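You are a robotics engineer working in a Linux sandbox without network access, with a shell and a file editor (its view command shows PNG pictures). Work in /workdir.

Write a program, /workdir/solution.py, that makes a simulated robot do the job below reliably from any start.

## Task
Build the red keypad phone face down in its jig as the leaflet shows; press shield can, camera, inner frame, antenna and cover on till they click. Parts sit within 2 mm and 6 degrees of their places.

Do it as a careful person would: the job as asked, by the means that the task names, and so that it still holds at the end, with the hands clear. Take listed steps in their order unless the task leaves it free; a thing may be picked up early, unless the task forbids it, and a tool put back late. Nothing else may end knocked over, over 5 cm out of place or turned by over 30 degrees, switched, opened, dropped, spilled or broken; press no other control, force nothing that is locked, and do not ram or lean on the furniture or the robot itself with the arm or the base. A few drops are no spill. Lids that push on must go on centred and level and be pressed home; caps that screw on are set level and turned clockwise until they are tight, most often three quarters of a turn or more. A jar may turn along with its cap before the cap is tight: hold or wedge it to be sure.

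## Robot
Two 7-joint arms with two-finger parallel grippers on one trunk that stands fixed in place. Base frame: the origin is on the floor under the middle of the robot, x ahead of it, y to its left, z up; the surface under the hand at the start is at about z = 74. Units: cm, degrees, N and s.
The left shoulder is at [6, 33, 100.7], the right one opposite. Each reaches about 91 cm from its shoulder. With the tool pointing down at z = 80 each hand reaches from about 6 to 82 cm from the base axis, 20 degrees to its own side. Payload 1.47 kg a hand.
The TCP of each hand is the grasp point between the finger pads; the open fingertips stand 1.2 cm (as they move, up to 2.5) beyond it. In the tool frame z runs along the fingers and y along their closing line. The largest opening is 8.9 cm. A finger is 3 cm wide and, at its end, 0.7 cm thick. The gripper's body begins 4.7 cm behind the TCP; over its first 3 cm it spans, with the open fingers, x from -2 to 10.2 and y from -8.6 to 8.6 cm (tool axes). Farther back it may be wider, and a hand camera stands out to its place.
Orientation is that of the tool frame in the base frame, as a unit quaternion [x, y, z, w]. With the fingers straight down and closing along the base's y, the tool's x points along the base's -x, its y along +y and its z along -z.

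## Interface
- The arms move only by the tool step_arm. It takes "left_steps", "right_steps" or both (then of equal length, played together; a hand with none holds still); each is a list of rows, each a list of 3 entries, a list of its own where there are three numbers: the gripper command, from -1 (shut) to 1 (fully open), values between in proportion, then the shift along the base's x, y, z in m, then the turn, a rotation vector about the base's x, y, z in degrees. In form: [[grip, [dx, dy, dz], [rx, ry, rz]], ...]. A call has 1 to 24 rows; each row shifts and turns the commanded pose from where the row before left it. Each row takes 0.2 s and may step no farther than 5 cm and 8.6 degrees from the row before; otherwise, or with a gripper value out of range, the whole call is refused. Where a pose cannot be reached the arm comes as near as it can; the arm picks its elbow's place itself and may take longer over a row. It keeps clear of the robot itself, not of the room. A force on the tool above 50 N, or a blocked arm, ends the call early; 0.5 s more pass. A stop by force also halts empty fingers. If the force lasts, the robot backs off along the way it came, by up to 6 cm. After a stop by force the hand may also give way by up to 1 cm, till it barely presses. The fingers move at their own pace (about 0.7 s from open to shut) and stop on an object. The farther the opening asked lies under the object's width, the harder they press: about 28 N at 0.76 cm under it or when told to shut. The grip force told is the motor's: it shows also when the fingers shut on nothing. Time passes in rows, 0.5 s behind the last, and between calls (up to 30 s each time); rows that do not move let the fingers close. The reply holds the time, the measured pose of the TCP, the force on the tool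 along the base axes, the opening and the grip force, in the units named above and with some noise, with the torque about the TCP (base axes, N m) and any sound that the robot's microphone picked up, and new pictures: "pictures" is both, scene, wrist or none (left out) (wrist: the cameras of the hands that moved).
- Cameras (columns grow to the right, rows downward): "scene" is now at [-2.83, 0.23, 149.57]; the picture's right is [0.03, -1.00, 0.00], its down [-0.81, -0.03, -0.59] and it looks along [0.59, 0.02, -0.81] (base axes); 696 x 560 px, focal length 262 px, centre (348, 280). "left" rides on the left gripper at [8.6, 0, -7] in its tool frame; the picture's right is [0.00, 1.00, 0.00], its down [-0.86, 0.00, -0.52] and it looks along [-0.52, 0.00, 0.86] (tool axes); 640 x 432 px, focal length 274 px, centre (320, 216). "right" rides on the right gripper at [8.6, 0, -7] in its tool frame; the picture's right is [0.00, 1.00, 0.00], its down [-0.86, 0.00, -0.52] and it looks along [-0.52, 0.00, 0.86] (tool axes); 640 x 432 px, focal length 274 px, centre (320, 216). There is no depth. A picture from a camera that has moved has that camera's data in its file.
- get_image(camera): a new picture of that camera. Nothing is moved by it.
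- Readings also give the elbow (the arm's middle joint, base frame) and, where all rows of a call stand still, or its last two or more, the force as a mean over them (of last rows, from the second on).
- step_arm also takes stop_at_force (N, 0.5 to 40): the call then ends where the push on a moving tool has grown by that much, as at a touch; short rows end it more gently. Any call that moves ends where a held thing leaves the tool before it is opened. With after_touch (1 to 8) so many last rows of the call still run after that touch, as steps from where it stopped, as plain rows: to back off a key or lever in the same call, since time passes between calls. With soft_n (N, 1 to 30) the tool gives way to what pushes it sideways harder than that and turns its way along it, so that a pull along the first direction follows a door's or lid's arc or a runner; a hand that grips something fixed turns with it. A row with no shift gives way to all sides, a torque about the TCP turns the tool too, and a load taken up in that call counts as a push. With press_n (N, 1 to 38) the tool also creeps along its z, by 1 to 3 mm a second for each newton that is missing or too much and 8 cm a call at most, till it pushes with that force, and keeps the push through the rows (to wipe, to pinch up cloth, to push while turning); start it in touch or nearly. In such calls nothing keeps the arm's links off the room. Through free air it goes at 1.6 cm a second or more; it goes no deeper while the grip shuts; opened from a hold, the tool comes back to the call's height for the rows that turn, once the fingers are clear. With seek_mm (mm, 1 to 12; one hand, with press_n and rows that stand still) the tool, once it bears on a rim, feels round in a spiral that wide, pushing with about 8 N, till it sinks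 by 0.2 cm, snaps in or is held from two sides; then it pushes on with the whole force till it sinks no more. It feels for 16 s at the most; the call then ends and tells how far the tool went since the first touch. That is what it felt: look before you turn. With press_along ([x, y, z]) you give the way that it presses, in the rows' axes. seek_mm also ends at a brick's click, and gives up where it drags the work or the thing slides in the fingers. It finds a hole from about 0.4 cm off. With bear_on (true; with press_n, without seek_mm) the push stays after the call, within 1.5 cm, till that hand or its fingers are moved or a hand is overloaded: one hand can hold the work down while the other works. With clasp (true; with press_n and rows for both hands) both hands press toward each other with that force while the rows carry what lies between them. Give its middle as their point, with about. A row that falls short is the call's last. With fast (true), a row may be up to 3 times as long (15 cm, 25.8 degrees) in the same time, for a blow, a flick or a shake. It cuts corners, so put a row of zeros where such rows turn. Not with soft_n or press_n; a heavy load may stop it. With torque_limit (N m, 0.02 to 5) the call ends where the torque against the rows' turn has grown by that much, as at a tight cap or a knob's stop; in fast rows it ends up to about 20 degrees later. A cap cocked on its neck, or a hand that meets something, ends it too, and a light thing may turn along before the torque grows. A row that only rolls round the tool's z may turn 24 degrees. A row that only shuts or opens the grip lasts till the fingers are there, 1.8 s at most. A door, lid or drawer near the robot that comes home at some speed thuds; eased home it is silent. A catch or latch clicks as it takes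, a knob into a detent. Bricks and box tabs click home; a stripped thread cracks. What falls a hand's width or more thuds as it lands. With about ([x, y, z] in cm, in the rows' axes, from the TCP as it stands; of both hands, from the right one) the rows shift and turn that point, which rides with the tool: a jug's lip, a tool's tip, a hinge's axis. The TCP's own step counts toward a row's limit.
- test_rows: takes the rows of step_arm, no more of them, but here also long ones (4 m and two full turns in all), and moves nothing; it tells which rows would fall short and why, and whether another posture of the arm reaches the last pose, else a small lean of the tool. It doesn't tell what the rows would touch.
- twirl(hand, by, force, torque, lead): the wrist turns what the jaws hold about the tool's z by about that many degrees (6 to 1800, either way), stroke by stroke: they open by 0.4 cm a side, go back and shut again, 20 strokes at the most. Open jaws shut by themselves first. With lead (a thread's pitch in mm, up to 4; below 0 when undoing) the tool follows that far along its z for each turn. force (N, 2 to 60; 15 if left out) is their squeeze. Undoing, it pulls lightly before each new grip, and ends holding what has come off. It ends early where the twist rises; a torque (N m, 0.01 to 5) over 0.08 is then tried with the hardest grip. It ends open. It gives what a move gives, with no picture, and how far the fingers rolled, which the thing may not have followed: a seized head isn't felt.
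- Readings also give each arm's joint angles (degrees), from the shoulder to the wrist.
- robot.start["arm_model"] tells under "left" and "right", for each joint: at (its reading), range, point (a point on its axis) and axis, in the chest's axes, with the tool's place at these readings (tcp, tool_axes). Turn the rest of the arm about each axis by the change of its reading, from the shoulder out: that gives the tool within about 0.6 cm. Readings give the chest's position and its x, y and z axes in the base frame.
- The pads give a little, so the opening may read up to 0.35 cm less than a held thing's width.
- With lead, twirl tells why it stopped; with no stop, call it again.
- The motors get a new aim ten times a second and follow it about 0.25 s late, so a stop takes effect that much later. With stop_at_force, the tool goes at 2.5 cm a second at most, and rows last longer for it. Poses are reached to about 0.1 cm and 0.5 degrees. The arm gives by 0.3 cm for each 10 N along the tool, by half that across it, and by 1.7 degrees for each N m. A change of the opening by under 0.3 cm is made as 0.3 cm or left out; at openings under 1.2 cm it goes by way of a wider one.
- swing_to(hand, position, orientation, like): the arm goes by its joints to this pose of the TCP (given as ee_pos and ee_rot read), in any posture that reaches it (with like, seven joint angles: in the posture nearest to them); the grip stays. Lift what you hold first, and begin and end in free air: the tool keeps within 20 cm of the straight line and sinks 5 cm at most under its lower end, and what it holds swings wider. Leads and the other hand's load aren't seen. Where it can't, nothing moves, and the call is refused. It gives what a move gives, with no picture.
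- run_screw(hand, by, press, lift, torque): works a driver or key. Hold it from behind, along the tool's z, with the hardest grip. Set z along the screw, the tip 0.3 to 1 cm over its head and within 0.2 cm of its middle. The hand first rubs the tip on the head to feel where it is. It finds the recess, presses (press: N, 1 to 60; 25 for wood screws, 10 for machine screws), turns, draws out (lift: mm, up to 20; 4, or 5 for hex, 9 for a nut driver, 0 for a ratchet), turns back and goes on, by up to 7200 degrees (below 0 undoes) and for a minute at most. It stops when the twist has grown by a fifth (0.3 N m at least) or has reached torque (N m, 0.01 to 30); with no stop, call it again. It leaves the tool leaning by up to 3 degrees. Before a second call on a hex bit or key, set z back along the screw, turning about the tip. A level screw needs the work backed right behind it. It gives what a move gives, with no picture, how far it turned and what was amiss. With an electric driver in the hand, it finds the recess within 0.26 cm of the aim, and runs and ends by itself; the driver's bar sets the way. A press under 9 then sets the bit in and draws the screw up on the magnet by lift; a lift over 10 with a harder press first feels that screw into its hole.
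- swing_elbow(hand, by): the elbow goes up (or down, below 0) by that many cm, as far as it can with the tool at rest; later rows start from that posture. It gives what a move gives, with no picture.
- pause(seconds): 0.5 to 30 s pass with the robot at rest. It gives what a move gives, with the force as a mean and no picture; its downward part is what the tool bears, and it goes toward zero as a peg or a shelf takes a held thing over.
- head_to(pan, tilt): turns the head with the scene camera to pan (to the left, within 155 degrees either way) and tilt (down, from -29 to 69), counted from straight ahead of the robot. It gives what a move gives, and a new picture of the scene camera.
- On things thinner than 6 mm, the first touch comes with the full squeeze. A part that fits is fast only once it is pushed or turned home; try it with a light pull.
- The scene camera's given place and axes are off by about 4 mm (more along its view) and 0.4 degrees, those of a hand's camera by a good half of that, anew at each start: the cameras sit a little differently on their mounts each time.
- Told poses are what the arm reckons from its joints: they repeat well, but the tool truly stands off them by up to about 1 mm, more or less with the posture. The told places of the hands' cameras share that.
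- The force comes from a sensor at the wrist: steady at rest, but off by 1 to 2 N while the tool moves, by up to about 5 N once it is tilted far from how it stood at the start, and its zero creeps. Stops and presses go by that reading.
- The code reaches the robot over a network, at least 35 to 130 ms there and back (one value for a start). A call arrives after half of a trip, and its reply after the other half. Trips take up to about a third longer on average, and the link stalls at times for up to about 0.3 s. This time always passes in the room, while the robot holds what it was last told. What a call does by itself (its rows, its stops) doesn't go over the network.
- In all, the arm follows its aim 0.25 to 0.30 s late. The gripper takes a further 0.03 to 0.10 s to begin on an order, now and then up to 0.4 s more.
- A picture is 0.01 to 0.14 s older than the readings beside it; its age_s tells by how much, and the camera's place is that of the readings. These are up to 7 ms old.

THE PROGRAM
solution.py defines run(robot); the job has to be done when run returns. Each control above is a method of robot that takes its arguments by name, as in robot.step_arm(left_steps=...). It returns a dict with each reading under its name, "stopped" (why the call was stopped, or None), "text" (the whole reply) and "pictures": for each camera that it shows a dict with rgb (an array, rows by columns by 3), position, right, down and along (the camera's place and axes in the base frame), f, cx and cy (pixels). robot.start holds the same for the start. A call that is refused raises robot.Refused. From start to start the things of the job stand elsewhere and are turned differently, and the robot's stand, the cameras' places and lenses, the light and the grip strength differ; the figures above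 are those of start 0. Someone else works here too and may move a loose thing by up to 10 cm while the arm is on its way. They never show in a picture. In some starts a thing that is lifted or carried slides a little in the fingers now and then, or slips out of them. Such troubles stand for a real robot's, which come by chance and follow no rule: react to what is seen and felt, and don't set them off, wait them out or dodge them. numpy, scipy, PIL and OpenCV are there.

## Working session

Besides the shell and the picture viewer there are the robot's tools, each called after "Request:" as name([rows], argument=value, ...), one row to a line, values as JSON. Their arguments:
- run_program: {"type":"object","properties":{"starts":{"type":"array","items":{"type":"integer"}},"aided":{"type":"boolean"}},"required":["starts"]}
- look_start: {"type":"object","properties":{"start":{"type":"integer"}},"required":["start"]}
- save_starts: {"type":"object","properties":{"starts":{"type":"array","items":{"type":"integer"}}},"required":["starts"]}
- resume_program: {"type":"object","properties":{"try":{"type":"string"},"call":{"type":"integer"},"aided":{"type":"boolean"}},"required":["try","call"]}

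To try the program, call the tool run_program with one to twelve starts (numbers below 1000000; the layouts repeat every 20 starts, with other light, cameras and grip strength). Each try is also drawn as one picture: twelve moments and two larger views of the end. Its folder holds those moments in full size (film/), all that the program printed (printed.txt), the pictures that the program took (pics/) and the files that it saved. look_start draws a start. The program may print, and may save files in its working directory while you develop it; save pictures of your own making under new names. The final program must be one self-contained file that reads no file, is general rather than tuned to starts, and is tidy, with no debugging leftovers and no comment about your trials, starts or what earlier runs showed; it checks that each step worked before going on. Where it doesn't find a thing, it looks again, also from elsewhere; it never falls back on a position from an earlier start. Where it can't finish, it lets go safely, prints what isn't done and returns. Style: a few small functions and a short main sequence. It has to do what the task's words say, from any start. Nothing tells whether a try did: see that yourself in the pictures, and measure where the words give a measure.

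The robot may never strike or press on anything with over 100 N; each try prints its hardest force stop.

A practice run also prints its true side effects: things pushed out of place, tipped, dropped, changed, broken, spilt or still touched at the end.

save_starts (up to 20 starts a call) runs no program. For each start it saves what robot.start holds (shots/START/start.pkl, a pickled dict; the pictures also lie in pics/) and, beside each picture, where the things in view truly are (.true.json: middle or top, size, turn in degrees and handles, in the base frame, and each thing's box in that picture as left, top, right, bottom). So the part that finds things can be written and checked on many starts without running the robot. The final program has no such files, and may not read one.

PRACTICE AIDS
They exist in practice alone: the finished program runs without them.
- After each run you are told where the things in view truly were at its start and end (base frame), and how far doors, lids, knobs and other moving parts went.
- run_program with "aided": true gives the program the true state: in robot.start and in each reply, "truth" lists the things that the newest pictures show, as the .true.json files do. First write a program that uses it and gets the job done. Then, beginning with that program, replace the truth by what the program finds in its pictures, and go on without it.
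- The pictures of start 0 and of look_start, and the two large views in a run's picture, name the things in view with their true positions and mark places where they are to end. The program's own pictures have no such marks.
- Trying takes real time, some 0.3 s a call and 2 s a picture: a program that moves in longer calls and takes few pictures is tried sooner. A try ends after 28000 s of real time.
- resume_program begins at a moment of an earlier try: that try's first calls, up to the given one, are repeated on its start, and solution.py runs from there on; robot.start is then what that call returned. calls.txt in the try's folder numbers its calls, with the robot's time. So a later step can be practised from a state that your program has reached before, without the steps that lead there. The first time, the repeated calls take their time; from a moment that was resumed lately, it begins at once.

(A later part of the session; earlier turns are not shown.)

Request:
run_program(starts=[0,1,2,3,4,5,6,7,8,9,10,15], aided=true)

```text
start 0: the program crashed; ended at 785 s after 464 calls; force stops 0; side effects: kp cover is still touched; picture: runs/061_start0/film.png
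truly, at the start (base frame, cm): gold earpiece middle [52.0, -24.5, 75.5], turned -90.0 degrees; small screen middle [41.0, 12.5, 75.5], turned -90.0 degrees; white keymat middle [43.0, -16.5, 75.5], turned -90.0 degrees; green main board middle [54.5, 12.5, 75.5], turned -90.0 degrees; blue vibration motor middle [59.0, -24.5, 75.6], turned -90.0 degrees; yellow sim card middle [44.5, -25.0, 75.3], turned -90.0 degrees; round loudspeaker middle [52.0, -16.5, 75.5], turned -90.0 degrees; white battery pack middle [41.0, 4.0, 75.5], turned -90.0 degrees; shield can middle [59.0, -16.5, 75.2], turned -90.0 degrees; square camera middle [66.5, -22.1, 74.8], turned 137.0 degrees; grey inner frame middle [54.5, 4.0, 75.0], turned -90.0 degrees; orange antenna middle [59.0, -32.0, 75.5], turned -90.0 degrees; red battery cover middle [49.9, 25.2, 75.4], turned 81.0 degrees; blue job board middle [50.0, -6.0, 75.9], turned -90.0 degrees; red face shell middle [54.0, -6.0, 75.9], turned -90.0 degrees
truly, at the end (base frame, cm): gold earpiece middle [52.0, -24.5, 75.5], turned -90.0 degrees; small screen middle [41.0, 12.5, 75.5], turned -90.0 degrees; white keymat middle [43.0, -16.5, 75.5], turned -90.0 degrees; green main board middle [54.1, -5.9, 76.0], turned -90.0 degrees; blue vibration motor middle [59.0, -24.5, 75.6], turned -90.0 degrees; yellow sim card middle [44.5, -24.9, 75.3], turned 90.0 degrees; round loudspeaker middle [52.0, -16.5, 75.5], turned -90.0 degrees; white battery pack middle [41.0, 4.0, 75.5], turned -90.0 degrees; shield can middle [59.0, -16.4, 75.2], turned -91.0 degrees; grey inner frame middle [54.5, 4.1, 75.0], turned -90.0 degrees; orange antenna middle [59.0, -32.0, 75.5], turned -90.0 degrees; red battery cover middle [49.6, 24.3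, 82.4], turned -99.0 degrees; white usb lead middle [58.7, 55.3, 74.2]; blue job board middle [50.0, -6.0, 75.9], turned -90.0 degrees; red face shell middle [54.0, -5.9, 75.9], turned -90.0 degrees; white wide usb plug middle [56.6, 64.8, 74.4], turned 0.0 degrees
shield can: dropped
inner frame: dropped
sim card: dropped
cover: dropped
Traceback (most recent call last):
  File "solution.py", line 1450, in run
    try: install(bench,S[name])
         ~~~~~~~^^^^^^^^^^^^^^^
  File "solution.py", line 1328, in install
    put(bench.active, step, aim(bench, step, pick(bench, step, part)))
                            ~~~^^^^^^^^^^^^^^^^^^^^^^^^^^^^^^^^^^^^^^
  File "solution.py", line 1430, in aim
    lay_down(hand,held,spot,min(turns,key=lambda t:hand.strain(pose(spot[:3,3])@t))); raise Done
    ~~~~~~~~^^^^^^^^^^^^^^^^^^^^^^^^^^^^^^^^^^^^^^^^^^^^^^^^^^^^^^^^^^^^^^^^^^^^^^^^
  File "solution.py", line 957, in lay_down
    hand.travel(raised(target, 5))
    ~~~~~~~~~~~^^^^^^^^^^^^^^^^^^^
  File "solution.py", line 564, in travel
    self.swing(at_least(target, TABLE + 18))
    ~~~~~~~~~~^^^^^^^^^^^^^^^^^^^^^^^^^^^^^^
  File "solution.py", line 552, in swing
    self.read(self.robot.swing_to(hand=self.side, position=list(target[:3, 3]), orientation=list(quaternion),
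              ~~~~~~~~~~~~~~~~~~~^^^^^^^^^^^^^^^^^^^^^^^^^^^^^^^^^^^^^^^^^^^^^^^^^^^^^^^^^^^^^^^^^^^^^^^^^^^^
  File "solution.py", line 1404, in call
    r=getattr(self.robot,name)(**k); DEV['calls']+=1
Refused: it found no way there; nothing moved

start 1: the program ran to its end; ended at 746 s after 478 calls; force stops 0; side effects: none; picture: runs/061_start1/film.png
truly, at the start (base frame, cm): gold earpiece middle [52.0, -19.5, 75.5], turned -90.0 degrees; small screen middle [41.0, 17.5, 75.5], turned -90.0 degrees; white keymat middle [43.0, -11.5, 75.5], turned -90.0 degrees; green main board middle [54.5, 17.5, 75.5], turned -90.0 degrees; blue vibration motor middle [59.0, -19.5, 75.6], turned -90.0 degrees; yellow sim card middle [44.5, -20.0, 75.3], turned -90.0 degrees; round loudspeaker middle [52.0, -11.5, 75.5], turned -90.0 degrees; white battery pack middle [41.0, 9.0, 75.5], turned -90.0 degrees; shield can middle [59.0, -11.5, 75.2], turned -90.0 degrees; square camera middle [56.2, -26.7, 75.0], turned 30.0 degrees; grey inner frame middle [54.5, 9.0, 75.0], turned -90.0 degrees; orange antenna middle [59.0, -27.0, 75.5], turned -90.0 degrees; red battery cover middle [60.8, 29.0, 75.4], turned 78.0 degrees; blue job board middle [50.0, -1.0, 75.9], turned -90.0 degrees; red face shell middle [54.0, -1.0, 75.9], turned -90.0 degrees
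truly, at the end (base frame, cm): gold earpiece middle [52.0, -19.5, 75.5], turned 91.0 degrees; small screen middle [41.0, 17.4, 75.5], turned -90.0 degrees; white keymat middle [43.0, -11.4, 75.5], turned -90.0 degrees; green main board middle [54.5, 17.6, 75.5], turned -90.0 degrees; blue vibration motor middle [59.0, -19.5, 75.6], turned -90.0 degrees; yellow sim card middle [44.5, -20.0, 75.3], turned -90.0 degrees; round loudspeaker middle [52.0, -11.5, 75.5], turned -90.0 degrees; white battery pack middle [41.0, 9.0, 75.5], turned -90.0 degrees; shield can middle [59.0, -11.5, 75.2], turned -90.0 degrees; square camera middle [56.2, -26.7, 75.0], turned 30.0 degrees; grey inner frame middle [54.5, 9.0, 75.0], turned -90.0 degrees; orange antenna middle [59.0, -27.0, 75.5], turned -90.0 degrees; red battery cover middle [60.8, 29.0, 75.4], turned 78.0 degrees; red face shell middle [54.0, -1.0, 75.9], turned -90.0 degrees; blue job board middle [50.0, -1.0, 75.9], turned -90.0 degrees; keypad phone leaflet middle [80.7, -6.4, 87.3], turned -96.0 degrees
main board: dropped
main board: it slipped out of the fingers
screen: dropped
keymat: dropped
earpiece: dropped
earpiece: the fingers could not get hold of it
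earpiece: the fingers could not get hold of it
earpiece: the fingers could not get hold of it
earpiece: the fingers could not get hold of it

start 2: the program ran to its end; ended at 696 s after 420 calls; force stops 0; side effects: none; picture: runs/061_start2/film.png
truly, at the start (base frame, cm): gold earpiece middle [47.0, -24.5, 75.5], turned -90.0 degrees; small screen middle [36.0, 12.5, 75.5], turned -90.0 degrees; white keymat middle [38.0, -16.5, 75.5], turned -90.0 degrees; green main board middle [49.5, 12.5, 75.5], turned -90.0 degrees; blue vibration motor middle [54.0, -24.5, 75.6], turned -90.0 degrees; yellow sim card middle [39.5, -25.0, 75.3], turned -90.0 degrees; round loudspeaker middle [47.0, -16.5, 75.5], turned -90.0 degrees; white battery pack middle [36.0, 4.0, 75.5], turned -90.0 degrees; shield can middle [54.0, -16.5, 75.2], turned -90.0 degrees; square camera middle [33.7, -8.9, 75.0], turned -37.0 degrees; grey inner frame middle [49.5, 4.0, 75.0], turned -90.0 degrees; orange antenna middle [54.0, -32.0, 75.5], turned -90.0 degrees; red battery cover middle [46.4, 26.0, 75.4], turned 180.0 degrees; red face shell middle [49.0, -6.0, 75.9], turned -90.0 degrees; blue job board middle [45.0, -6.0, 75.9], turned -90.0 degrees; keypad phone leaflet middle [73.6, 4.4, 87.3], turned -88.0 degrees
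truly, at the end (base frame, cm): gold earpiece middle [47.1, -24.4, 75.5], turned -90.0 degrees; small screen middle [36.0, 12.6, 75.5], turned -90.0 degrees; white keymat middle [38.0, -16.4, 75.5], turned -90.0 degrees; green main board middle [49.0, -5.9, 76.0], turned -90.0 degrees; blue vibration motor middle [54.1, -24.4, 75.6], turned -90.0 degrees; yellow sim card middle [47.4, -10.4, 75.1], turned -92.0 degrees; round loudspeaker middle [47.0, -16.4, 75.5], turned -90.0 degrees; white battery pack middle [36.0, 4.1, 75.5], turned -90.0 degrees; shield can middle [54.0, -16.4, 75.2], turned -90.0 degrees; square camera middle [33.7, -8.8, 75.0], turned -37.0 degrees; grey inner frame middle [49.5, 4.1, 75.0], turned -90.0 degrees; orange antenna middle [54.1, -31.9, 75.5], turned -90.0 degrees; red battery cover middle [46.4, 26.1, 75.4], turned 180.0 degrees; red face shell middle [49.1, -5.9, 75.9], turned -90.0 degrees; blue job board middle [45.0, -5.9, 75.9], turned -90.0 degrees; white usb lead middle [53.7, 55.3, 74.2]
antenna: dropped
sim card: dropped
sim card: the fingers could not get hold of it
sim card: the fingers could not get hold of it
sim card: the fingers could not get hold of it
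sim card: the fingers could not get hold of it
sim card: the fingers could not get hold of it
sim card: the fingers could not get hold of it
sim card: the fingers could not get hold of it
sim card: the fingers could not get hold of it
sim card: the fingers could not get hold of it
sim card: the fingers could not get hold of it
sim card: the fingers could not get hold of it

start 3: the program ran to its end; ended at 670 s after 409 calls; force stops 0; side effects: none; picture: runs/061_start3/film.png
truly, at the start (base frame, cm): gold earpiece middle [42.0, -14.5, 75.5], turned -90.0 degrees; small screen middle [31.0, 22.5, 75.5], turned -90.0 degrees; white keymat middle [33.0, -6.5, 75.5], turned -90.0 degrees; green main board middle [44.5, 22.5, 75.5], turned -90.0 degrees; blue vibration motor middle [49.0, -14.5, 75.6], turned -90.0 degrees; yellow sim card middle [34.5, -15.0, 75.3], turned -90.0 degrees; round loudspeaker middle [42.0, -6.5, 75.5], turned -90.0 degrees; white battery pack middle [31.0, 14.0, 75.5], turned -90.0 degrees; shield can middle [49.0, -6.5, 75.2], turned -90.0 degrees; square camera middle [53.6, -9.6, 75.0], turned -133.0 degrees; grey inner frame middle [48.1, 14.5, 75.0], turned -102.0 degrees; orange antenna middle [49.0, -22.0, 75.5], turned -90.0 degrees; red battery cover middle [51.6, 36.4, 75.4], turned 138.0 degrees; red face shell middle [44.0, 4.0, 75.9], turned -90.0 degrees; blue job board middle [40.0, 4.0, 75.9], turned -90.0 degrees; keypad phone leaflet middle [70.9, -0.2, 87.3], turned -94.0 degrees
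truly, at the end (base frame, cm): small screen middle [31.0, 22.5, 75.5], turned -90.0 degrees; white keymat middle [32.9, -6.7, 75.5], turned -98.0 degrees; green main board middle [44.0, 4.0, 76.0], turned -90.0 degrees; blue vibration motor middle [49.0, -14.5, 75.6], turned -90.0 degrees; yellow sim card middle [34.5, -15.0, 75.3], turned -90.0 degrees; round loudspeaker middle [42.0, -6.5, 75.5], turned -90.0 degrees; white battery pack middle [31.0, 14.0, 75.5], turned -90.0 degrees; shield can middle [48.8, -6.2, 75.2], turned -90.0 degrees; grey inner frame middle [48.1, 14.5, 75.0], turned -102.0 degrees; red battery cover middle [51.6, 36.4, 75.4], turned 138.0 degrees; red face shell middle [44.0, 4.0, 75.9], turned -90.0 degrees; blue job board middle [40.0, 4.0, 75.9], turned -90.0 degrees; keypad phone leaflet middle [70.9, -0.2, 87.3], turned -94.0 degrees
battery: dropped
shield can: dropped
inner frame: dropped
inner frame: the fingers missed it
inner frame: the fingers could not get hold of it
inner frame: the fingers could not get hold of it
inner frame: the fingers could not get hold of it
inner frame: the fingers could not get hold of it
inner frame: the fingers could not get hold of it
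inner frame: the fingers could not get hold of it

start 4: the program ran to its end; ended at 650 s after 442 calls; force stops 0; side effects: none; picture: runs/061_start4/film.png
truly, at the start (base frame, cm): gold earpiece middle [42.0, -9.5, 75.5], turned -90.0 degrees; small screen middle [31.0, 27.5, 75.5], turned -90.0 degrees; white keymat middle [33.0, -1.5, 75.5], turned -90.0 degrees; green main board middle [44.5, 27.5, 75.5], turned -90.0 degrees; blue vibration motor middle [49.0, -9.5, 75.6], turned -90.0 degrees; yellow sim card middle [34.5, -10.0, 75.3], turned -90.0 degrees; round loudspeaker middle [42.0, -1.5, 75.5], turned -90.0 degrees; white battery pack middle [31.0, 19.0, 75.5], turned -90.0 degrees; shield can middle [49.0, -1.5, 75.2], turned -90.0 degrees; grey inner frame middle [51.7, 36.6, 75.0], turned -71.0 degrees; orange antenna middle [49.0, -17.0, 75.5], turned -90.0 degrees; red battery cover middle [33.2, 38.1, 75.4], turned -153.0 degrees; red face shell middle [44.0, 9.0, 75.9], turned -90.0 degrees; blue job board middle [40.0, 9.0, 75.9], turned -90.0 degrees; keypad phone leaflet middle [68.8, 6.1, 87.3], turned -91.0 degrees
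truly, at the end (base frame, cm): gold earpiece middle [42.0, -9.5, 75.5], turned -90.0 degrees; small screen middle [31.0, 27.5, 75.5], turned -90.0 degrees; white keymat middle [33.2, -1.5, 75.5], turned -86.0 degrees; green main board middle [44.1, 8.9, 76.0], turned -90.0 degrees; blue vibration motor middle [49.0, -9.5, 75.6], turned -90.0 degrees; yellow sim card middle [34.4, -9.9, 75.3], turned -90.0 degrees; round loudspeaker middle [42.0, -1.5, 75.5], turned -90.0 degrees; white battery pack middle [31.1, 19.0, 75.5], turned -90.0 degrees; shield can middle [49.1, -1.6, 75.2], turned -90.0 degrees; square camera middle [26.4, -8.9, 75.0], turned -42.0 degrees; grey inner frame middle [51.8, 36.6, 75.0], turned -71.0 degrees; orange antenna middle [49.0, -17.0, 75.5], turned -90.0 degrees; red battery cover middle [33.2, 38.1, 75.4], turned 27.0 degrees; blue job board middle [40.0, 9.0, 75.9], turned -90.0 degrees; red face shell middle [44.0, 9.0, 75.9], turned -90.0 degrees; keypad phone leaflet middle [68.8, 6.1, 87.3], turned -91.0 degrees
inner frame: dropped
battery: dropped
cover: dropped
shield can: dropped
sim card: dropped

start 5: the program ran to its end; ended at 896 s after 538 calls; force stops 0; side effects: none; picture: runs/061_start5/film.png
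truly, at the start (base frame, cm): gold earpiece middle [57.0, -24.5, 75.5], turned -90.0 degrees; small screen middle [46.0, 12.5, 75.5], turned -90.0 degrees; white keymat middle [48.0, -16.5, 75.5], turned -90.0 degrees; green main board middle [59.5, 12.5, 75.5], turned -90.0 degrees; blue vibration motor middle [64.0, -24.5, 75.6], turned -90.0 degrees; yellow sim card middle [49.5, -25.0, 75.3], turned -90.0 degrees; round loudspeaker middle [57.0, -16.5, 75.5], turned -90.0 degrees; white battery pack middle [46.0, 4.0, 75.5], turned -90.0 degrees; shield can middle [64.0, -16.5, 75.2], turned -90.0 degrees; square camera middle [43.3, -6.2, 75.0], turned 83.0 degrees; grey inner frame middle [59.5, 4.0, 75.0], turned -90.0 degrees; orange antenna middle [64.0, -32.0, 75.5], turned -90.0 degrees; red battery cover middle [63.8, 28.5, 75.3], turned -179.0 degrees; blue job board middle [55.0, -6.0, 75.9], turned -90.0 degrees; red face shell middle [59.0, -6.0, 75.9], turned -90.0 degrees
truly, at the end (base frame, cm): gold earpiece middle [57.0, -24.5, 75.5], turned -90.0 degrees; small screen middle [46.0, 12.5, 75.5], turned -90.0 degrees; white keymat middle [48.0, -16.5, 75.5], turned -90.0 degrees; green main board middle [59.1, -5.9, 76.0], turned -90.0 degrees; blue vibration motor middle [64.1, -24.5, 75.6], turned -90.0 degrees; yellow sim card middle [49.5, -25.1, 75.3], turned -90.0 degrees; round loudspeaker middle [57.0, -16.5, 75.5], turned -90.0 degrees; white battery pack middle [46.0, 4.0, 75.5], turned -90.0 degrees; shield can middle [64.0, -16.5, 75.2], turned -90.0 degrees; grey inner frame middle [59.5, 4.0, 75.0], turned -90.0 degrees; red battery cover middle [63.8, 28.5, 75.3], turned -179.0 degrees; blue job board middle [55.0, -6.0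, 75.9], turned -90.0 degrees; red face shell middle [59.0, -5.9, 75.9], turned -90.0 degrees; white usb lead middle [63.7, 55.3, 74.2]; white wide usb plug middle [61.6, 64.8, 74.4], turned 0.0 degrees; keypad phone leaflet middle [85.5, -10.4, 87.3], turned -97.0 degrees
motor: dropped
sim card: dropped
sim card: the fingers could not get hold of it
sim card: the fingers could not get hold of it
sim card: the fingers could not get hold of it
sim card: the fingers could not get hold of it
sim card: the fingers could not get hold of it
sim card: the fingers could not get hold of it
sim card: the fingers could not get hold of it
sim card: the fingers could not get hold of it
sim card: the fingers could not get hold of it
sim card: the fingers could not get hold of it

start 6: the program ran to its end; ended at 836 s after 470 calls; force stops 0; side effects: none; picture: runs/061_start6/film.png
truly, at the start (base frame, cm): gold earpiece middle [42.0, -19.5, 75.5], turned -90.0 degrees; small screen middle [31.0, 17.5, 75.5], turned -90.0 degrees; white keymat middle [33.0, -11.5, 75.5], turned -90.0 degrees; green main board middle [44.5, 17.5, 75.5], turned -90.0 degrees; blue vibration motor middle [49.0, -19.5, 75.6], turned -90.0 degrees; yellow sim card middle [34.5, -20.0, 75.3], turned -90.0 degrees; round loudspeaker middle [42.0, -11.5, 75.5], turned -90.0 degrees; white battery pack middle [31.0, 9.0, 75.5], turned -90.0 degrees; shield can middle [49.0, -11.5, 75.2], turned -90.0 degrees; grey inner frame middle [44.5, 9.0, 75.0], turned -90.0 degrees; orange antenna middle [49.0, -27.0, 75.5], turned -90.0 degrees; red battery cover middle [49.7, 30.0, 75.4], turned -144.0 degrees; red face shell middle [44.0, -1.0, 75.9], turned -90.0 degrees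; blue job board middle [40.0, -1.0, 75.9], turned -90.0 degrees; keypad phone leaflet middle [67.9, -1.2, 87.3], turned -88.0 degrees
truly, at the end (base frame, cm): gold earpiece middle [47.4, -1.9, 75.6], turned 122.0 degrees; small screen middle [30.9, 17.6, 75.5], turned -90.0 degrees; white keymat middle [33.0, -11.5, 75.5], turned -90.0 degrees; green main board middle [44.5, 17.5, 75.5], turned -90.0 degrees; blue vibration motor middle [49.0, -19.5, 75.6], turned -90.0 degrees; yellow sim card middle [34.5, -20.0, 75.3], turned -90.0 degrees; round loudspeaker middle [42.0, -11.5, 75.5], turned -90.0 degrees; white battery pack middle [31.0, 9.0, 75.5], turned -90.0 degrees; shield can middle [49.0, -11.5, 75.2], turned -90.0 degrees; grey inner frame middle [44.5, 9.0, 75.0], turned -90.0 degrees; orange antenna middle [49.0, -27.0, 75.5], turned -90.0 degrees; red battery cover middle [49.7, 30.0, 75.4], turned -144.0 degrees; red face shell middle [44.0, -1.0, 75.9], turned -90.0 degrees; blue job board middle [40.0, -1.0, 75.9], turned -90.0 degrees; keypad phone leaflet middle [67.9, -1.2, 87.3], turned -88.0 degrees; white usb lead middle [48.7, 60.3, 74.2]
keymat: dropped
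screen: dropped
earpiece: dropped
earpiece: the fingers could not get hold of it
earpiece: the fingers could not get hold of it
earpiece: the fingers could not get hold of it
earpiece: the fingers could not get hold of it
earpiece: the fingers could not get hold of it
earpiece: the fingers could not get hold of it
earpiece: the fingers could not get hold of it
earpiece: the fingers could not get hold of it
earpiece: the fingers could not get hold of it
earpiece: the fingers could not get hold of it

start 7: the program ran to its end; ended at 927 s after 576 calls; force stops 0; side effects: none; picture: runs/061_start7/film.png
truly, at the start (base frame, cm): gold earpiece middle [42.0, -14.5, 75.5], turned -90.0 degrees; small screen middle [31.0, 22.5, 75.5], turned -90.0 degrees; white keymat middle [33.0, -6.5, 75.5], turned -90.0 degrees; green main board middle [44.5, 22.5, 75.5], turned -90.0 degrees; blue vibration motor middle [49.0, -14.5, 75.6], turned -90.0 degrees; yellow sim card middle [34.5, -15.0, 75.3], turned -90.0 degrees; round loudspeaker middle [42.0, -6.5, 75.5], turned -90.0 degrees; white battery pack middle [31.0, 14.0, 75.5], turned -90.0 degrees; shield can middle [49.0, -6.5, 75.2], turned -90.0 degrees; grey inner frame middle [48.3, 13.7, 75.0], turned -103.0 degrees; orange antenna middle [49.0, -22.0, 75.5], turned -90.0 degrees; red battery cover middle [44.6, 34.1, 75.4], turned 69.0 degrees; red face shell middle [44.0, 4.0, 75.9], turned -90.0 degrees; keypad phone leaflet middle [70.7, 1.6, 87.3], turned -98.0 degrees; blue job board middle [40.0, 4.0, 75.9], turned -90.0 degrees
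truly, at the end (base frame, cm): gold earpiece middle [42.0, -14.5, 75.5], turned -90.0 degrees; small screen middle [31.0, 22.5, 75.5], turned -90.0 degrees; white keymat middle [33.0, -6.1, 75.5], turned -90.0 degrees; green main board middle [44.1, 4.0, 76.0], turned -90.0 degrees; blue vibration motor middle [49.0, -14.5, 75.6], turned -90.0 degrees; yellow sim card middle [34.5, -15.0, 75.3], turned -90.0 degrees; round loudspeaker middle [41.9, -6.6, 75.5], turned -101.0 degrees; white battery pack middle [31.0, 14.0, 75.5], turned -90.0 degrees; shield can middle [49.2, -7.0, 75.3], turned -90.0 degrees; square camera middle [23.1, -6.4, 74.6], turned -15.0 degrees; grey inner frame middle [30.2, -0.5, 75.0], turned -90.0 degrees; orange antenna middle [49.0, -22.0, 75.5], turned -90.0 degrees; red battery cover middle [44.6, 34.1, 75.4], turned 69.0 degrees; blue job board middle [40.0, 4.0, 75.9], turned -90.0 degrees; red face shell middle [44.0, 4.0, 75.9], turned -90.0 degrees; white usb lead middle [48.7, 65.3, 74.2]
shield can: dropped
loudspeaker: dropped
inner frame: dropped
inner frame: the fingers missed it
inner frame: the fingers could not get hold of it
inner frame: the fingers missed it
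inner frame: the fingers could not get hold of it
inner frame: the fingers could not get hold of it
inner frame: the fingers could not get hold of it
inner frame: the fingers could not get hold of it

start 8: the program ran to its end; ended at 973 s after 587 calls; force stops 0; side effects: none; picture: runs/061_start8/film.png
truly, at the start (base frame, cm): gold earpiece middle [47.0, -24.5, 75.5], turned -90.0 degrees; small screen middle [36.0, 12.5, 75.5], turned -90.0 degrees; white keymat middle [38.0, -16.5, 75.5], turned -90.0 degrees; green main board middle [49.5, 12.5, 75.5], turned -90.0 degrees; blue vibration motor middle [54.0, -24.5, 75.6], turned -90.0 degrees; yellow sim card middle [39.5, -25.0, 75.3], turned -90.0 degrees; round loudspeaker middle [47.0, -16.5, 75.5], turned -90.0 degrees; white battery pack middle [36.0, 4.0, 75.5], turned -90.0 degrees; shield can middle [54.0, -16.5, 75.2], turned -90.0 degrees; grey inner frame middle [49.5, 4.0, 75.0], turned -90.0 degrees; orange antenna middle [54.0, -32.0, 75.5], turned -90.0 degrees; red battery cover middle [54.0, 21.0, 75.4], turned 99.0 degrees; red face shell middle [49.0, -6.0, 75.9], turned -90.0 degrees; blue job board middle [45.0, -6.0, 75.9], turned -90.0 degrees; keypad phone leaflet middle [76.1, 3.5, 87.3], turned -94.0 degrees
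truly, at the end (base frame, cm): gold earpiece middle [47.0, -24.5, 75.5], turned -90.0 degrees; small screen middle [36.0, 12.5, 75.5], turned -90.0 degrees; white keymat middle [38.0, -16.5, 75.5], turned -90.0 degrees; green main board middle [49.1, -5.9, 76.0], turned -90.0 degrees; blue vibration motor middle [54.0, -24.5, 75.6], turned -90.0 degrees; yellow sim card middle [46.9, -10.2, 75.1], turned -81.0 degrees; round loudspeaker middle [47.0, -16.5, 75.5], turned -90.0 degrees; white battery pack middle [36.0, 4.5, 75.5], turned -90.0 degrees; shield can middle [54.0, -16.4, 75.2], turned -90.0 degrees; grey inner frame middle [49.5, 4.1, 75.0], turned -90.0 degrees; orange antenna middle [54.0, -32.0, 75.5], turned -90.0 degrees; red battery cover middle [54.0, 21.0, 75.4], turned 99.0 degrees; red face shell middle [49.0, -5.9, 75.9], turned -90.0 degrees; blue job board middle [45.0, -6.0, 75.9], turned -90.0 degrees; white usb lead middle [53.7, 55.3, 74.2]; white wide usb plug middle [51.6, 64.8, 74.4], turned 0.0 degrees
inner frame: dropped
inner frame: something is in the way of the fingers
inner frame: the fingers missed it
inner frame: the fingers could not get hold of it
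shield can: dropped
shield can: the fingers missed it
shield can: it slipped out of the fingers
sim card: dropped
sim card: the fingers could not get hold of it
sim card: the fingers could not get hold of it
sim card: the fingers could not get hold of it
sim card: the fingers could not get hold of it
sim card: the fingers could not get hold of it
sim card: the fingers could not get hold of it
sim card: the fingers could not get hold of it
sim card: the fingers could not get hold of it
sim card: the fingers could not get hold of it

start 9: the program ran to its end; ended at 720 s after 403 calls; force stops 0; side effects: none; picture: runs/061_start9/film.png
truly, at the start (base frame, cm): gold earpiece middle [42.0, -29.5, 75.5], turned -90.0 degrees; small screen middle [31.0, 7.5, 75.5], turned -90.0 degrees; white keymat middle [33.0, -21.5, 75.5], turned -90.0 degrees; green main board middle [44.5, 7.5, 75.5], turned -90.0 degrees; blue vibration motor middle [49.0, -29.5, 75.6], turned -90.0 degrees; yellow sim card middle [34.5, -30.0, 75.3], turned -90.0 degrees; round loudspeaker middle [42.0, -21.5, 75.5], turned -90.0 degrees; white battery pack middle [31.0, -1.0, 75.5], turned -90.0 degrees; shield can middle [49.0, -21.5, 75.2], turned -90.0 degrees; square camera middle [52.7, -33.5, 75.0], turned -12.0 degrees; grey inner frame middle [47.9, 22.6, 75.0], turned -148.0 degrees; orange antenna middle [49.0, -37.0, 75.5], turned -90.0 degrees; red battery cover middle [32.2, 16.9, 75.4], turned 111.0 degrees; red face shell middle [44.0, -11.0, 75.9], turned -90.0 degrees; blue job board middle [40.0, -11.0, 75.9], turned -90.0 degrees; keypad phone leaflet middle [70.6, -10.8, 87.3], turned -93.0 degrees
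truly, at the end (base frame, cm): gold earpiece middle [42.0, -29.5, 75.5], turned -90.0 degrees; small screen middle [31.0, 7.5, 75.5], turned -90.0 degrees; white keymat middle [33.1, -21.6, 75.5], turned -87.0 degrees; green main board middle [44.0, -10.9, 76.0], turned -90.0 degrees; blue vibration motor middle [49.1, -29.5, 75.6], turned 90.0 degrees; yellow sim card middle [34.5, -30.0, 75.3], turned 90.0 degrees; round loudspeaker middle [42.0, -21.5, 75.5], turned -90.0 degrees; white battery pack middle [31.0, -1.0, 75.5], turned -90.0 degrees; shield can middle [49.0, -21.3, 75.2], turned -90.0 degrees; square camera middle [52.7, -33.5, 75.0], turned -12.0 degrees; grey inner frame middle [47.9, 22.6, 75.0], turned -148.0 degrees; orange antenna middle [49.0, -37.0, 75.5], turned -90.0 degrees; red battery cover middle [32.1, 17.0, 75.4], turned -69.0 degrees; red face shell middle [44.0, -11.0, 75.9], turned -90.0 degrees; blue job board middle [40.0, -11.0, 75.9], turned -90.0 degrees; white usb lead middle [48.7, 50.3, 74.2]
sim card: dropped
cover: dropped
shield can: dropped
motor: dropped

start 10: the program ran to its end; ended at 720 s after 421 calls; force stops 0; side effects: none; picture: runs/061_start10/film.png
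truly, at the start (base frame, cm): gold earpiece middle [42.0, -24.5, 75.5], turned -90.0 degrees; small screen middle [31.0, 12.5, 75.5], turned -90.0 degrees; white keymat middle [33.0, -16.5, 75.5], turned -90.0 degrees; green main board middle [44.5, 12.5, 75.5], turned -90.0 degrees; blue vibration motor middle [49.0, -24.5, 75.6], turned -90.0 degrees; yellow sim card middle [34.5, -25.0, 75.3], turned -90.0 degrees; round loudspeaker middle [42.0, -16.5, 75.5], turned -90.0 degrees; white battery pack middle [31.0, 4.0, 75.5], turned -90.0 degrees; shield can middle [49.0, -16.5, 75.2], turned -90.0 degrees; square camera middle [30.3, -26.4, 75.0], turned -162.0 degrees; grey inner frame middle [44.5, 4.0, 75.0], turned -90.0 degrees; orange antenna middle [49.0, -32.0, 75.5], turned -90.0 degrees; red battery cover middle [35.1, 21.2, 75.4], turned 81.0 degrees; red face shell middle [44.0, -6.0, 75.9], turned -90.0 degrees; blue job board middle [40.0, -6.0, 75.9], turned -90.0 degrees; keypad phone leaflet middle [70.6, 1.1, 87.3], turned -92.0 degrees
truly, at the end (base frame, cm): gold earpiece middle [42.0, -24.5, 75.5], turned -90.0 degrees; small screen middle [31.0, 12.5, 75.5], turned -90.0 degrees; white keymat middle [33.0, -16.5, 75.5], turned -90.0 degrees; green main board middle [44.0, -6.0, 76.0], turned -90.0 degrees; yellow sim card middle [28.7, -11.3, 74.6], turned -92.0 degrees; white battery pack middle [31.0, 4.0, 75.5], turned -90.0 degrees; shield can middle [49.0, -16.5, 75.2], turned -90.0 degrees; square camera middle [30.3, -26.4, 75.0], turned -162.0 degrees; grey inner frame middle [44.5, 4.0, 75.0], turned -90.0 degrees; orange antenna middle [49.0, -32.0, 75.5], turned -90.0 degrees; red battery cover middle [35.1, 21.3,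 75.4], turned -99.0 degrees; blue job board middle [40.0, -6.0, 75.9], turned -90.0 degrees; red face shell middle [44.0, -6.0, 75.9], turned -90.0 degrees; white usb lead middle [48.7, 55.3, 74.2]; white wide usb plug middle [46.6, 64.7, 74.4], turned 0.0 degrees; white small usb plug middle [50.8, 64.7, 74.4], turned 0.0 degrees
cover: dropped
sim card: dropped
sim card: the fingers could not get hold of it
sim card: the fingers could not get hold of it
sim card: the fingers could not get hold of it
sim card: the fingers could not get hold of it
sim card: the fingers could not get hold of it
sim card: the fingers could not get hold of it
sim card: the fingers could not get hold of it
sim card: the fingers could not get hold of it
sim card: the fingers could not get hold of it

start 15: the program crashed; ended at 152 s after 85 calls; force stops 0; side effects: none; picture: runs/061_start15/film.png
truly, at the start (base frame, cm): gold earpiece middle [57.0, -24.5, 75.5], turned -90.0 degrees; small screen middle [46.0, 12.5, 75.5], turned -90.0 degrees; white keymat middle [48.0, -16.5, 75.5], turned -90.0 degrees; green main board middle [59.5, 12.5, 75.5], turned -90.0 degrees; blue vibration motor middle [64.0, -24.5, 75.6], turned -90.0 degrees; yellow sim card middle [49.5, -25.0, 75.3], turned -90.0 degrees; round loudspeaker middle [57.0, -16.5, 75.5], turned -90.0 degrees; white battery pack middle [46.0, 4.0, 75.5], turned -90.0 degrees; shield can middle [64.0, -16.5, 75.2], turned -90.0 degrees; square camera middle [68.8, -17.2, 75.0], turned -45.0 degrees; grey inner frame middle [59.5, 4.0, 75.0], turned -90.0 degrees; orange antenna middle [64.0, -32.0, 75.5], turned -90.0 degrees; red battery cover middle [57.2, 23.7, 75.4], turned 71.0 degrees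; blue job board middle [55.0, -6.0, 75.9], turned -90.0 degrees; red face shell middle [59.0, -6.0, 75.9], turned -90.0 degrees
truly, at the end (base frame, cm): gold earpiece middle [63.8, -1.9, 75.2], turned -166.0 degrees; small screen middle [46.0, 12.5, 75.5], turned -90.0 degrees; white keymat middle [48.0, -16.5, 75.5], turned -90.0 degrees; green main board middle [59.5, 12.5, 75.5], turned -90.0 degrees; blue vibration motor middle [64.0, -24.5, 75.6], turned -90.0 degrees; yellow sim card middle [49.5, -25.0, 75.3], turned -90.0 degrees; round loudspeaker middle [57.0, -16.5, 75.5], turned -90.0 degrees; white battery pack middle [46.0, 4.0, 75.5], turned -90.0 degrees; shield can middle [64.0, -16.5, 75.2], turned -90.0 degrees; square camera middle [68.8, -17.2, 75.0], turned -45.0 degrees; grey inner frame middle [59.5, 4.0, 75.0], turned -90.0 degrees; orange antenna middle [64.0, -32.0, 75.5], turned -90.0 degrees; red battery cover middle [57.2, 23.7, 75.4], turned 71.0 degrees; red face shell middle [59.0, -6.0, 75.9], turned -90.0 degrees; blue job board middle [55.0, -6.0, 75.9], turned -90.0 degrees; keypad phone leaflet middle [86.2, -9.9, 87.3], turned -92.0 degrees
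earpiece: dropped
Traceback (most recent call last):
  File "solution.py", line 1450, in run
    try: install(bench,S[name])
         ~~~~~~~^^^^^^^^^^^^^^^
  File "solution.py", line 1327, in install
    part = find(bench, step, [rescue(bench, step, part, home=places[0])])
                              ~~~~~~^^^^^^^^^^^^^^^^^^^^^^^^^^^^^^^^^^^
  File "solution.py", line 1122, in rescue
    hand.travel(raised(grasp, 2.5))
    ~~~~~~~~~~~^^^^^^^^^^^^^^^^^^^^
  File "solution.py", line 564, in travel
    self.swing(at_least(target, TABLE + 18))
    ~~~~~~~~~~^^^^^^^^^^^^^^^^^^^^^^^^^^^^^^
  File "solution.py", line 552, in swing
    self.read(self.robot.swing_to(hand=self.side, position=list(target[:3, 3]), orientation=list(quaternion),
              ~~~~~~~~~~~~~~~~~~~^^^^^^^^^^^^^^^^^^^^^^^^^^^^^^^^^^^^^^^^^^^^^^^^^^^^^^^^^^^^^^^^^^^^^^^^^^^^
  File "solution.py", line 1404, in call
    r=getattr(self.robot,name)(**k); DEV['calls']+=1
Refused: it found no way there; nothing moved
```

```bash
cd /workdir; for f in runs/061*/log.txt; do echo "# $f"; grep -E '=====|OK|FAILED|TROUBLE|limit' $f | grep -v 'TROUBLE dropped' | sed -E 's/ +/ /g; s/TROUBLE the fingers//; s/===== /\n/' | cut -c1-100 | tr '\n' ' '; echo; done
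```

```text
# runs/061_start0/log.txt
 45  main board 0  85 LOOK [0.00 0.04 0.04|-0.0 0.1 -0.1] 0.87 T[54.0, -5.9, 76.0] y0 t0 [75.8, 76.2]  89  shield can 248  213 OK shield can  213  inner frame 671  283 OK inner frame  283  sim card 889  394 OK sim card  394  cover 1439 
# runs/061_start1/log.txt
 45  main board 130  86 TROUBLE it slipped out of the fingers  137 OK main board  137  screen 361  205 OK screen  205  keymat 568  289 OK keymat  289  earpiece 788  343  could not get hold of it  376  could not get hold of it  390  could not get hold of it  424  could not get hold of it  478 OK earpiece 
# runs/061_start10/log.txt
 45  main board 0  81 LOOK [-0.00 0.00 0.04|-1.0 0.1 0.1] 0.85 T[44.1, -6.0, 76.0] y0 t0 [75.8, 76.2]  85  cover 245  157 OK cover  157  sim card 429  204  could not get hold of it  218  could not get hold of it  247  could not get hold of it  261  could not get hold of it  290  could not get hold of it  304  could not get hold of it  333  could not get hold of it  347  could not get hold of it  376  could not get hold of it  419 FAILED sim card T[34.7, -11.5, 74.6] y-1 t0 [74.6, 74.7] 
# runs/061_start15/log.txt
 45  earpiece 138 
# runs/061_start2/log.txt
 45  main board 0  87 LOOK [-0.05 -0.01 0.04|-0.7 0.2 -0.0] 0.87 T[49.0, -6.0, 76.0] y0 t0 [75.8, 76.2]  91  antenna 265  163 OK antenna  163  sim card 464  210  could not get hold of it  224  could not get hold of it  253  could not get hold of it  267  could not get hold of it  296  could not get hold of it  310  could not get hold of it  339  could not get hold of it  353  could not get hold of it  382  could not get hold of it  397  could not get hold of it  412  could not get hold of it  418 FAILED sim card it could not be put in T[47.4, -10.4, 75.1] y-2 t19 [74.6, 75.5] 
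# runs/061_start3/log.txt
 47  main board 0  85 LOOK [-0.02 0.01 0.05|-1.4 0.2 -0.0] 0.84 T[44.0, 4.0, 76.0] y0 t0 [75.8, 76.2]  89  battery 255  157 OK battery  157  shield can 416  229 OK shield can  229  inner frame 645  270  missed it  284  could not get hold of it  298  could not get hold of it  313  could not get hold of it  327  could not get hold of it  342  could not get hold of it  356  could not get hold of it  409 OK inner frame 
# runs/061_start4/log.txt
 47  main board 0  84 LOOK [-0.03 -0.01 0.05|-1.3 0.1 -0.2] 0.87 T[44.0, 9.0, 76.0] y0 t0 [75.8, 76.2]  88  inner frame 241  160 OK inner frame  160  battery 419  229 OK battery  229  cover 581  296 OK cover  296  shield can 779  371 OK shield can  371  sim card 1031  442 OK sim card 
# runs/061_start5/log.txt
 45  main board 0  86 LOOK [-0.06 -0.01 0.04|-1.4 0.1 0.0] 0.85 T[59.0, -6.0, 76.0] y0 t0 [75.8, 76.2]  90  motor 247  253 OK motor  253  sim card 693  302  could not get hold of it  316  could not get hold of it  345  could not get hold of it  359  could not get hold of it  388  could not get hold of it  402  could not get hold of it  431  could not get hold of it  445  could not get hold of it  474  could not get hold of it  489  could not get hold of it  538 OK sim card 
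# runs/061_start6/log.txt
 45  keymat 133  120 OK keymat  120  screen 317  194 OK screen  194  earpiece 539  251  could not get hold of it  266  could not get hold of it  300  could not get hold of it  315  could not get hold of it  349  could not get hold of it  364  could not get hold of it  398  could not get hold of it  413  could not get hold of it  447  could not get hold of it  462  could not get hold of it  468 FAILED earpiece T[47.4, -1.9, 75.6] y-148 t0 [75.4, 75.8] 
# runs/061_start7/log.txt
 47  main board 0  87 LOOK [-0.01 -0.01 0.07|-0.9 0.1 -0.0] 0.85 T[44.1, 4.0, 76.0] y0 t0 [75.8, 76.2]  91  shield can 246  167 OK shield can  167  loudspeaker 477  354 OK loudspeaker  354  inner frame 1052  403  missed it  421  could not get hold of it  445  missed it  459  could not get hold of it  494  could not get hold of it  509  could not get hold of it  539  could not get hold of it  574 FAILED inner frame T[50.2, -2.8, 75.0] y1 t0 [74.6, 75.4] 
# runs/061_start8/log.txt
 45  main board 0  85 LOOK [-0.01 0.05 0.08|-0.5 0.1 0.1] 0.81 T[49.1, -5.9, 76.0] y0 t0 [75.8, 76.2]  89  inner frame 259  149 TROUBLE something is in the way of the fingers  170  missed it  184  could not get hold of it  238 OK inner frame  238  shield can 704  282  missed it  305 TROUBLE it slipped out of the fingers  355 OK shield can  355  sim card 1110  407  could not get hold of it  421  could not get hold of it  450  could not get hold of it  464  could not get hold of it  493  could not get hold of it  507  could not get hold of it  536  could not get hold of it  550  could not get hold of it  579  could not get hold of it  585 FAILED sim card T[46.9, -10.2, 75.1] y9 t21 [74.6, 75.7] 
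# runs/061_start9/log.txt
 45  main board 0  82 LOOK [-0.00 0.01 0.05|1.1 -0.0 -0.0] 0.87 T[44.1, -11.0, 76.0] y0 t0 [75.8, 76.2]  86  sim card 261  193 OK sim card  193  cover 773  264 OK cover  264  shield can 1002  336 OK shield can  336  motor 1226  403 OK motor 
```

```bash
cd /workdir && ls && wc -l src/*.py && cat src/d_hand.py
```

```text
build.py
cal0.py
cal1.py
cal_l.npy
cal_r.npy
cal_tmp.py
chaos.py
chaos2.py
chaos3.py
chaos4.py
cs.py
d2.pkl
dd.py
dev.py
dl.py
dv.py
e1.py
ed.py
exp1.py
exp10.py
exp11.py
exp12.py
exp2.py
exp3.py
exp4.py
exp5.py
exp6.py
exp7.py
exp8.py
exp9.py
expA.py
expB.py
expC.py
expD.py
expE.py
expF.py
expG.py
expH.py
exp_tmp.py
expc.py
expd.py
fs.py
fs2.py
good_dev029.py
good_dev048.py
ld.py
lg.py
lib0.py
lk.py
mkres.py
mo.py
o0.txt
o1.txt
og.py
og2.py
pics
plan.py
poses2.pkl
ref.py
ref2.py
ref3.py
res.py
runs
shots
sm.py
solution.py
src
src_old014
src_old016
src_old029
src_old036
src_old048
src_old060
st.py
start0
t1.py
t10.py
t11.py
t12.py
t13.py
t14.py
t15.py
t16.py
t17.py
t18.py
t19.py
t2.py
t20.py
t21.py
t22.py
t23.py
t24.py
t3.py
t4.py
t5.py
t6.py
t7.py
t8.py
t9.py
tb.py
truth.py
v
vw.py
   91 src/a_shapes.py
   53 src/b_models.py
  180 src/c_vision.py
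  146 src/c_wfind.py
  177 src/d_hand.py
  157 src/e_bench.py
  107 src/f_steps.py
  265 src/f_tbad.py
  105 src/f_tput.py
   84 src/g_main.py
 1365 total


# ---------------------------------------------------------------- a hand

WIDEST, REACH = 8.9, 70
FINGERTIPS = np.array([1.5, 0.7])    # half the size of the shut fingers' end
LEAST_DEPTH = 0.17    # how far the fingertips must reach down an edge for the pads to meet it
FLIP = pose(turn=(0, 180, 0))
POSTURE = [30, -10, -10, 112, -3, 78, -120]


class Trouble(Exception):
    """Something did not go as planned."""


def finger_length(gap):
    """How far the fingertips stand beyond the TCP."""
    return np.interp(gap, (0, 2, 3, 4, 5, 5.6, 7, 8.9), (2.46, 2.55, 2.52, 2.45, 2.33, 2.24, 1.92, 1.25))


class Hand:
    """An arm. Its place is the TCP's pose, with z up the fingers and x away from the camera."""

    def __init__(self, robot, side):
        self.robot, self.side = robot, side
        self.sign = 1 if side == 'left' else -1
        self.mount, self.opening, self.held_width = np.eye(4), WIDEST, 0
        self.phone, self.heard = None, ''
        self.read(robot.start)

    def read(self, reply):
        turn = Rotation.from_quat(reply[self.side + '_ee_rot']).as_rotvec(degrees=True)
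        self.place = pose(reply[self.side + '_ee_pos'], turn) @ FLIP
        self.gap = reply[self.side + '_finger_gap']
        self.heard += ' '.join(line for line in reply.get('text', '').splitlines() if line.startswith('heard'))
        if self.gap < self.held_width - 0.3:
            self.held_width = 0
            raise Trouble('it slipped out of the fingers')
        return reply

    def stretch(self, place):
        """How far a place lies from the shoulder, seen from above."""
        return np.hypot(place[0, 3] - 6, place[1, 3] - 33 * self.sign)

    def strain(self, place):
        """How far the wrist has to turn for a place: very much, where it would meet its stop."""
        yaw = self.sign * self.terms(place)[3]
        inward = np.degrees(np.arctan2(33 - self.sign * place[1, 3], place[0, 3] - 6))
        return abs(yaw) + 1000 * (yaw < min(-inward - 10, -15))

    def terms(self, place):
        """Position, yaw within the wrist's range, and lean."""
        yaw = self.sign * ((self.sign * yaw_of(place) + 70) % 360 - 70)
        return np.r_[place[:3, 3], yaw, turn_of(flat((0, 0, 0), -yaw) @ place)]

    def rows(self, targets, stride):
        """Rows that lead from the present place through the targets."""
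        rows, before = [], self.place
        for target in targets:
            one, other = self.terms(before), self.terms(target)
            count = 1 + int(max(np.linalg.norm((other - one)[:3]) / stride, np.linalg.norm((other - one)[3:]) / 8))
            for terms in np.linspace(one, other, count + 1)[1:]:
                place = flat(terms[:3], terms[3]) @ pose(turn=terms[4:])
                rows.append([2 * self.opening / WIDEST - 1, list((place - before)[:3, 3] / 100),
                             list(turn_of(place @ inv(before)))])
                before = place
        return rows

    def move(self, *targets, stride=4.0, rest=1, **options):
        rows = self.rows(list(targets) + [targets[-1]] * rest, stride)
        for first in range(0, len(rows), 24):
            reply = self.read(self.robot.step_arm(**{self.side + '_steps': rows[first:first + 24]}, **options))
            if reply['stopped']:
                if 'stop_at_force' not in options: log('   STOPPED', reply['stopped'])  #dev
                break
        return reply

    def swing(self, target):
        """Goes by the joints, which brings the arm into its usual posture."""
        self.move(at_least(self.place, TABLE + 18))
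        quaternion = Rotation.from_matrix((target @ FLIP)[:3, :3]).as_quat()
        self.read(self.robot.swing_to(hand=self.side, position=list(target[:3, 3]), orientation=list(quaternion),
                                      like=POSTURE))

    def park(self):
        self.swing(flat((42, 48 * self.sign, TABLE + 26), 60 * self.sign))

    def travel(self, target):
        """Goes up, across and down to the target."""
        level = max(TABLE + 6.8, target[2, 3])
        self.move(at_least(self.place, level), at_least(target, level), target)
        if not self.is_at(target):
            log('   SHORT', fmt(inv(target) @ self.place))  #dev
            self.swing(at_least(target, TABLE + 18))
            self.move(target)
        if not self.is_at(target):
            raise Trouble('the hand could not get there')

    def is_at(self, target):
        miss = inv(target) @ self.place
        return np.linalg.norm(miss[:3, 3]) < 0.6 and np.linalg.norm(turn_of(miss)) < 3

    def settle(self, target, within=0.02, tries=10):
        """Lands on the target again and again, until it is hit that closely."""
        self.move(target)
        for attempt in range(tries):
            if np.abs((target - self.place)[:3, 3] / (1, 1, 2)).max() <= within * (1 + attempt / tries):
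                break
            self.move(raised(target, 0.3), target)

    def lower(self, target):
        """Goes slowly down to the target, and tells whether it touched something on the way."""
        return bool(self.move(target, stride=0.2, stop_at_force=2.5)['stopped'])

    def feel(self, by=1.8):
        """Goes down till it bears lightly on something, and tells how high the fingertips are then."""
        if not self.lower(raised(self.place, -by)):
            raise Trouble('nothing was felt under the fingers')
        self.move(self.place, rest=3, press_n=4)
        return self.tip_height()

    def press(self, force):
        """Pushes down while it gives way sideways."""
        self.move(self.place, rest=7, press_n=force, soft_n=1)

    def tip_height(self):
        return self.place[2, 3] - finger_length(self.gap)

    def grip(self, opening):
        self.opening, self.held_width = np.clip(opening, 0, WIDEST), 0
        return self.move(self.place)

    def squeeze(self, width):
        """Shuts the jaws in small steps, since fast fingers ride up on a low edge."""
        for opening in np.arange(self.opening, width - 0.3, -0.31)[1:]:
            self.grip(opening)
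        self.grip(width - 0.8)

    def lift(self, width, slack=0.0):
        """Takes hold of a thing that is so wide, or up to slack wider, and lifts it."""
        self.squeeze(width)
        log('gap', self.gap, '%.2f' % width)  #dev
        if not width - 0.35 < self.gap < width + slack + 0.35:
            raise Trouble('the fingers missed it')
        self.held_width = self.gap
        self.move(raised(self.place, 1.5), stride=0.8)

    def let_go(self, slack=0.6):
        """Sets down what it still holds, and rises."""
        if self.held_width:
            self.held_width = 0
            self.lower(raised(self.place, -7))
        self.grip(self.gap + slack)
        self.move(raised(self.place, 1.5), stride=0.7)

    def look(self):
        """A view from the hand's camera, in which the fingers block the sight."""
        picture = self.move(self.place, rest=0, pictures='wrist')['pictures'][self.side]
        tip, half = finger_length(self.gap), self.gap / 2
        blinds = [(self.place, np.array([-3, -9, 4.5]), np.array([3, 9, 20]))]
        for side in (self.place, self.place @ flat((0, 0, 0), 180)):
            blinds += [(side, np.array([-1.6, half - 0.1, -tip - 0.1]), np.array([1.6, half + 0.9, 3])),
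                       (side, np.array([-1.6, half, 1.5 - tip]), np.array([1.6, half + 1.6, 6])),
                       (side, np.array([-1.8, half - 1, 4 - tip]), np.array([1.8, 9, 6]))]
        return View(picture, self.mount, blinds, self.place)

    def stereo(self, above, farthest):
        """Views from beside a place, where x stays under farthest, and from the place itself."""
        sides = [above @ pose((x, y * self.sign, 0)) for x in (4.5, 0, -4) for y in (5, -5)]
        side = min(sides, key=lambda place: max(0, self.stretch(place) - REACH, place[0, 3] - farthest))
        views = []
        if not self.held_width:
            self.opening = WIDEST
        for place in (side, above):
            self.travel(place)
            views.append(self.look())
        return views
```

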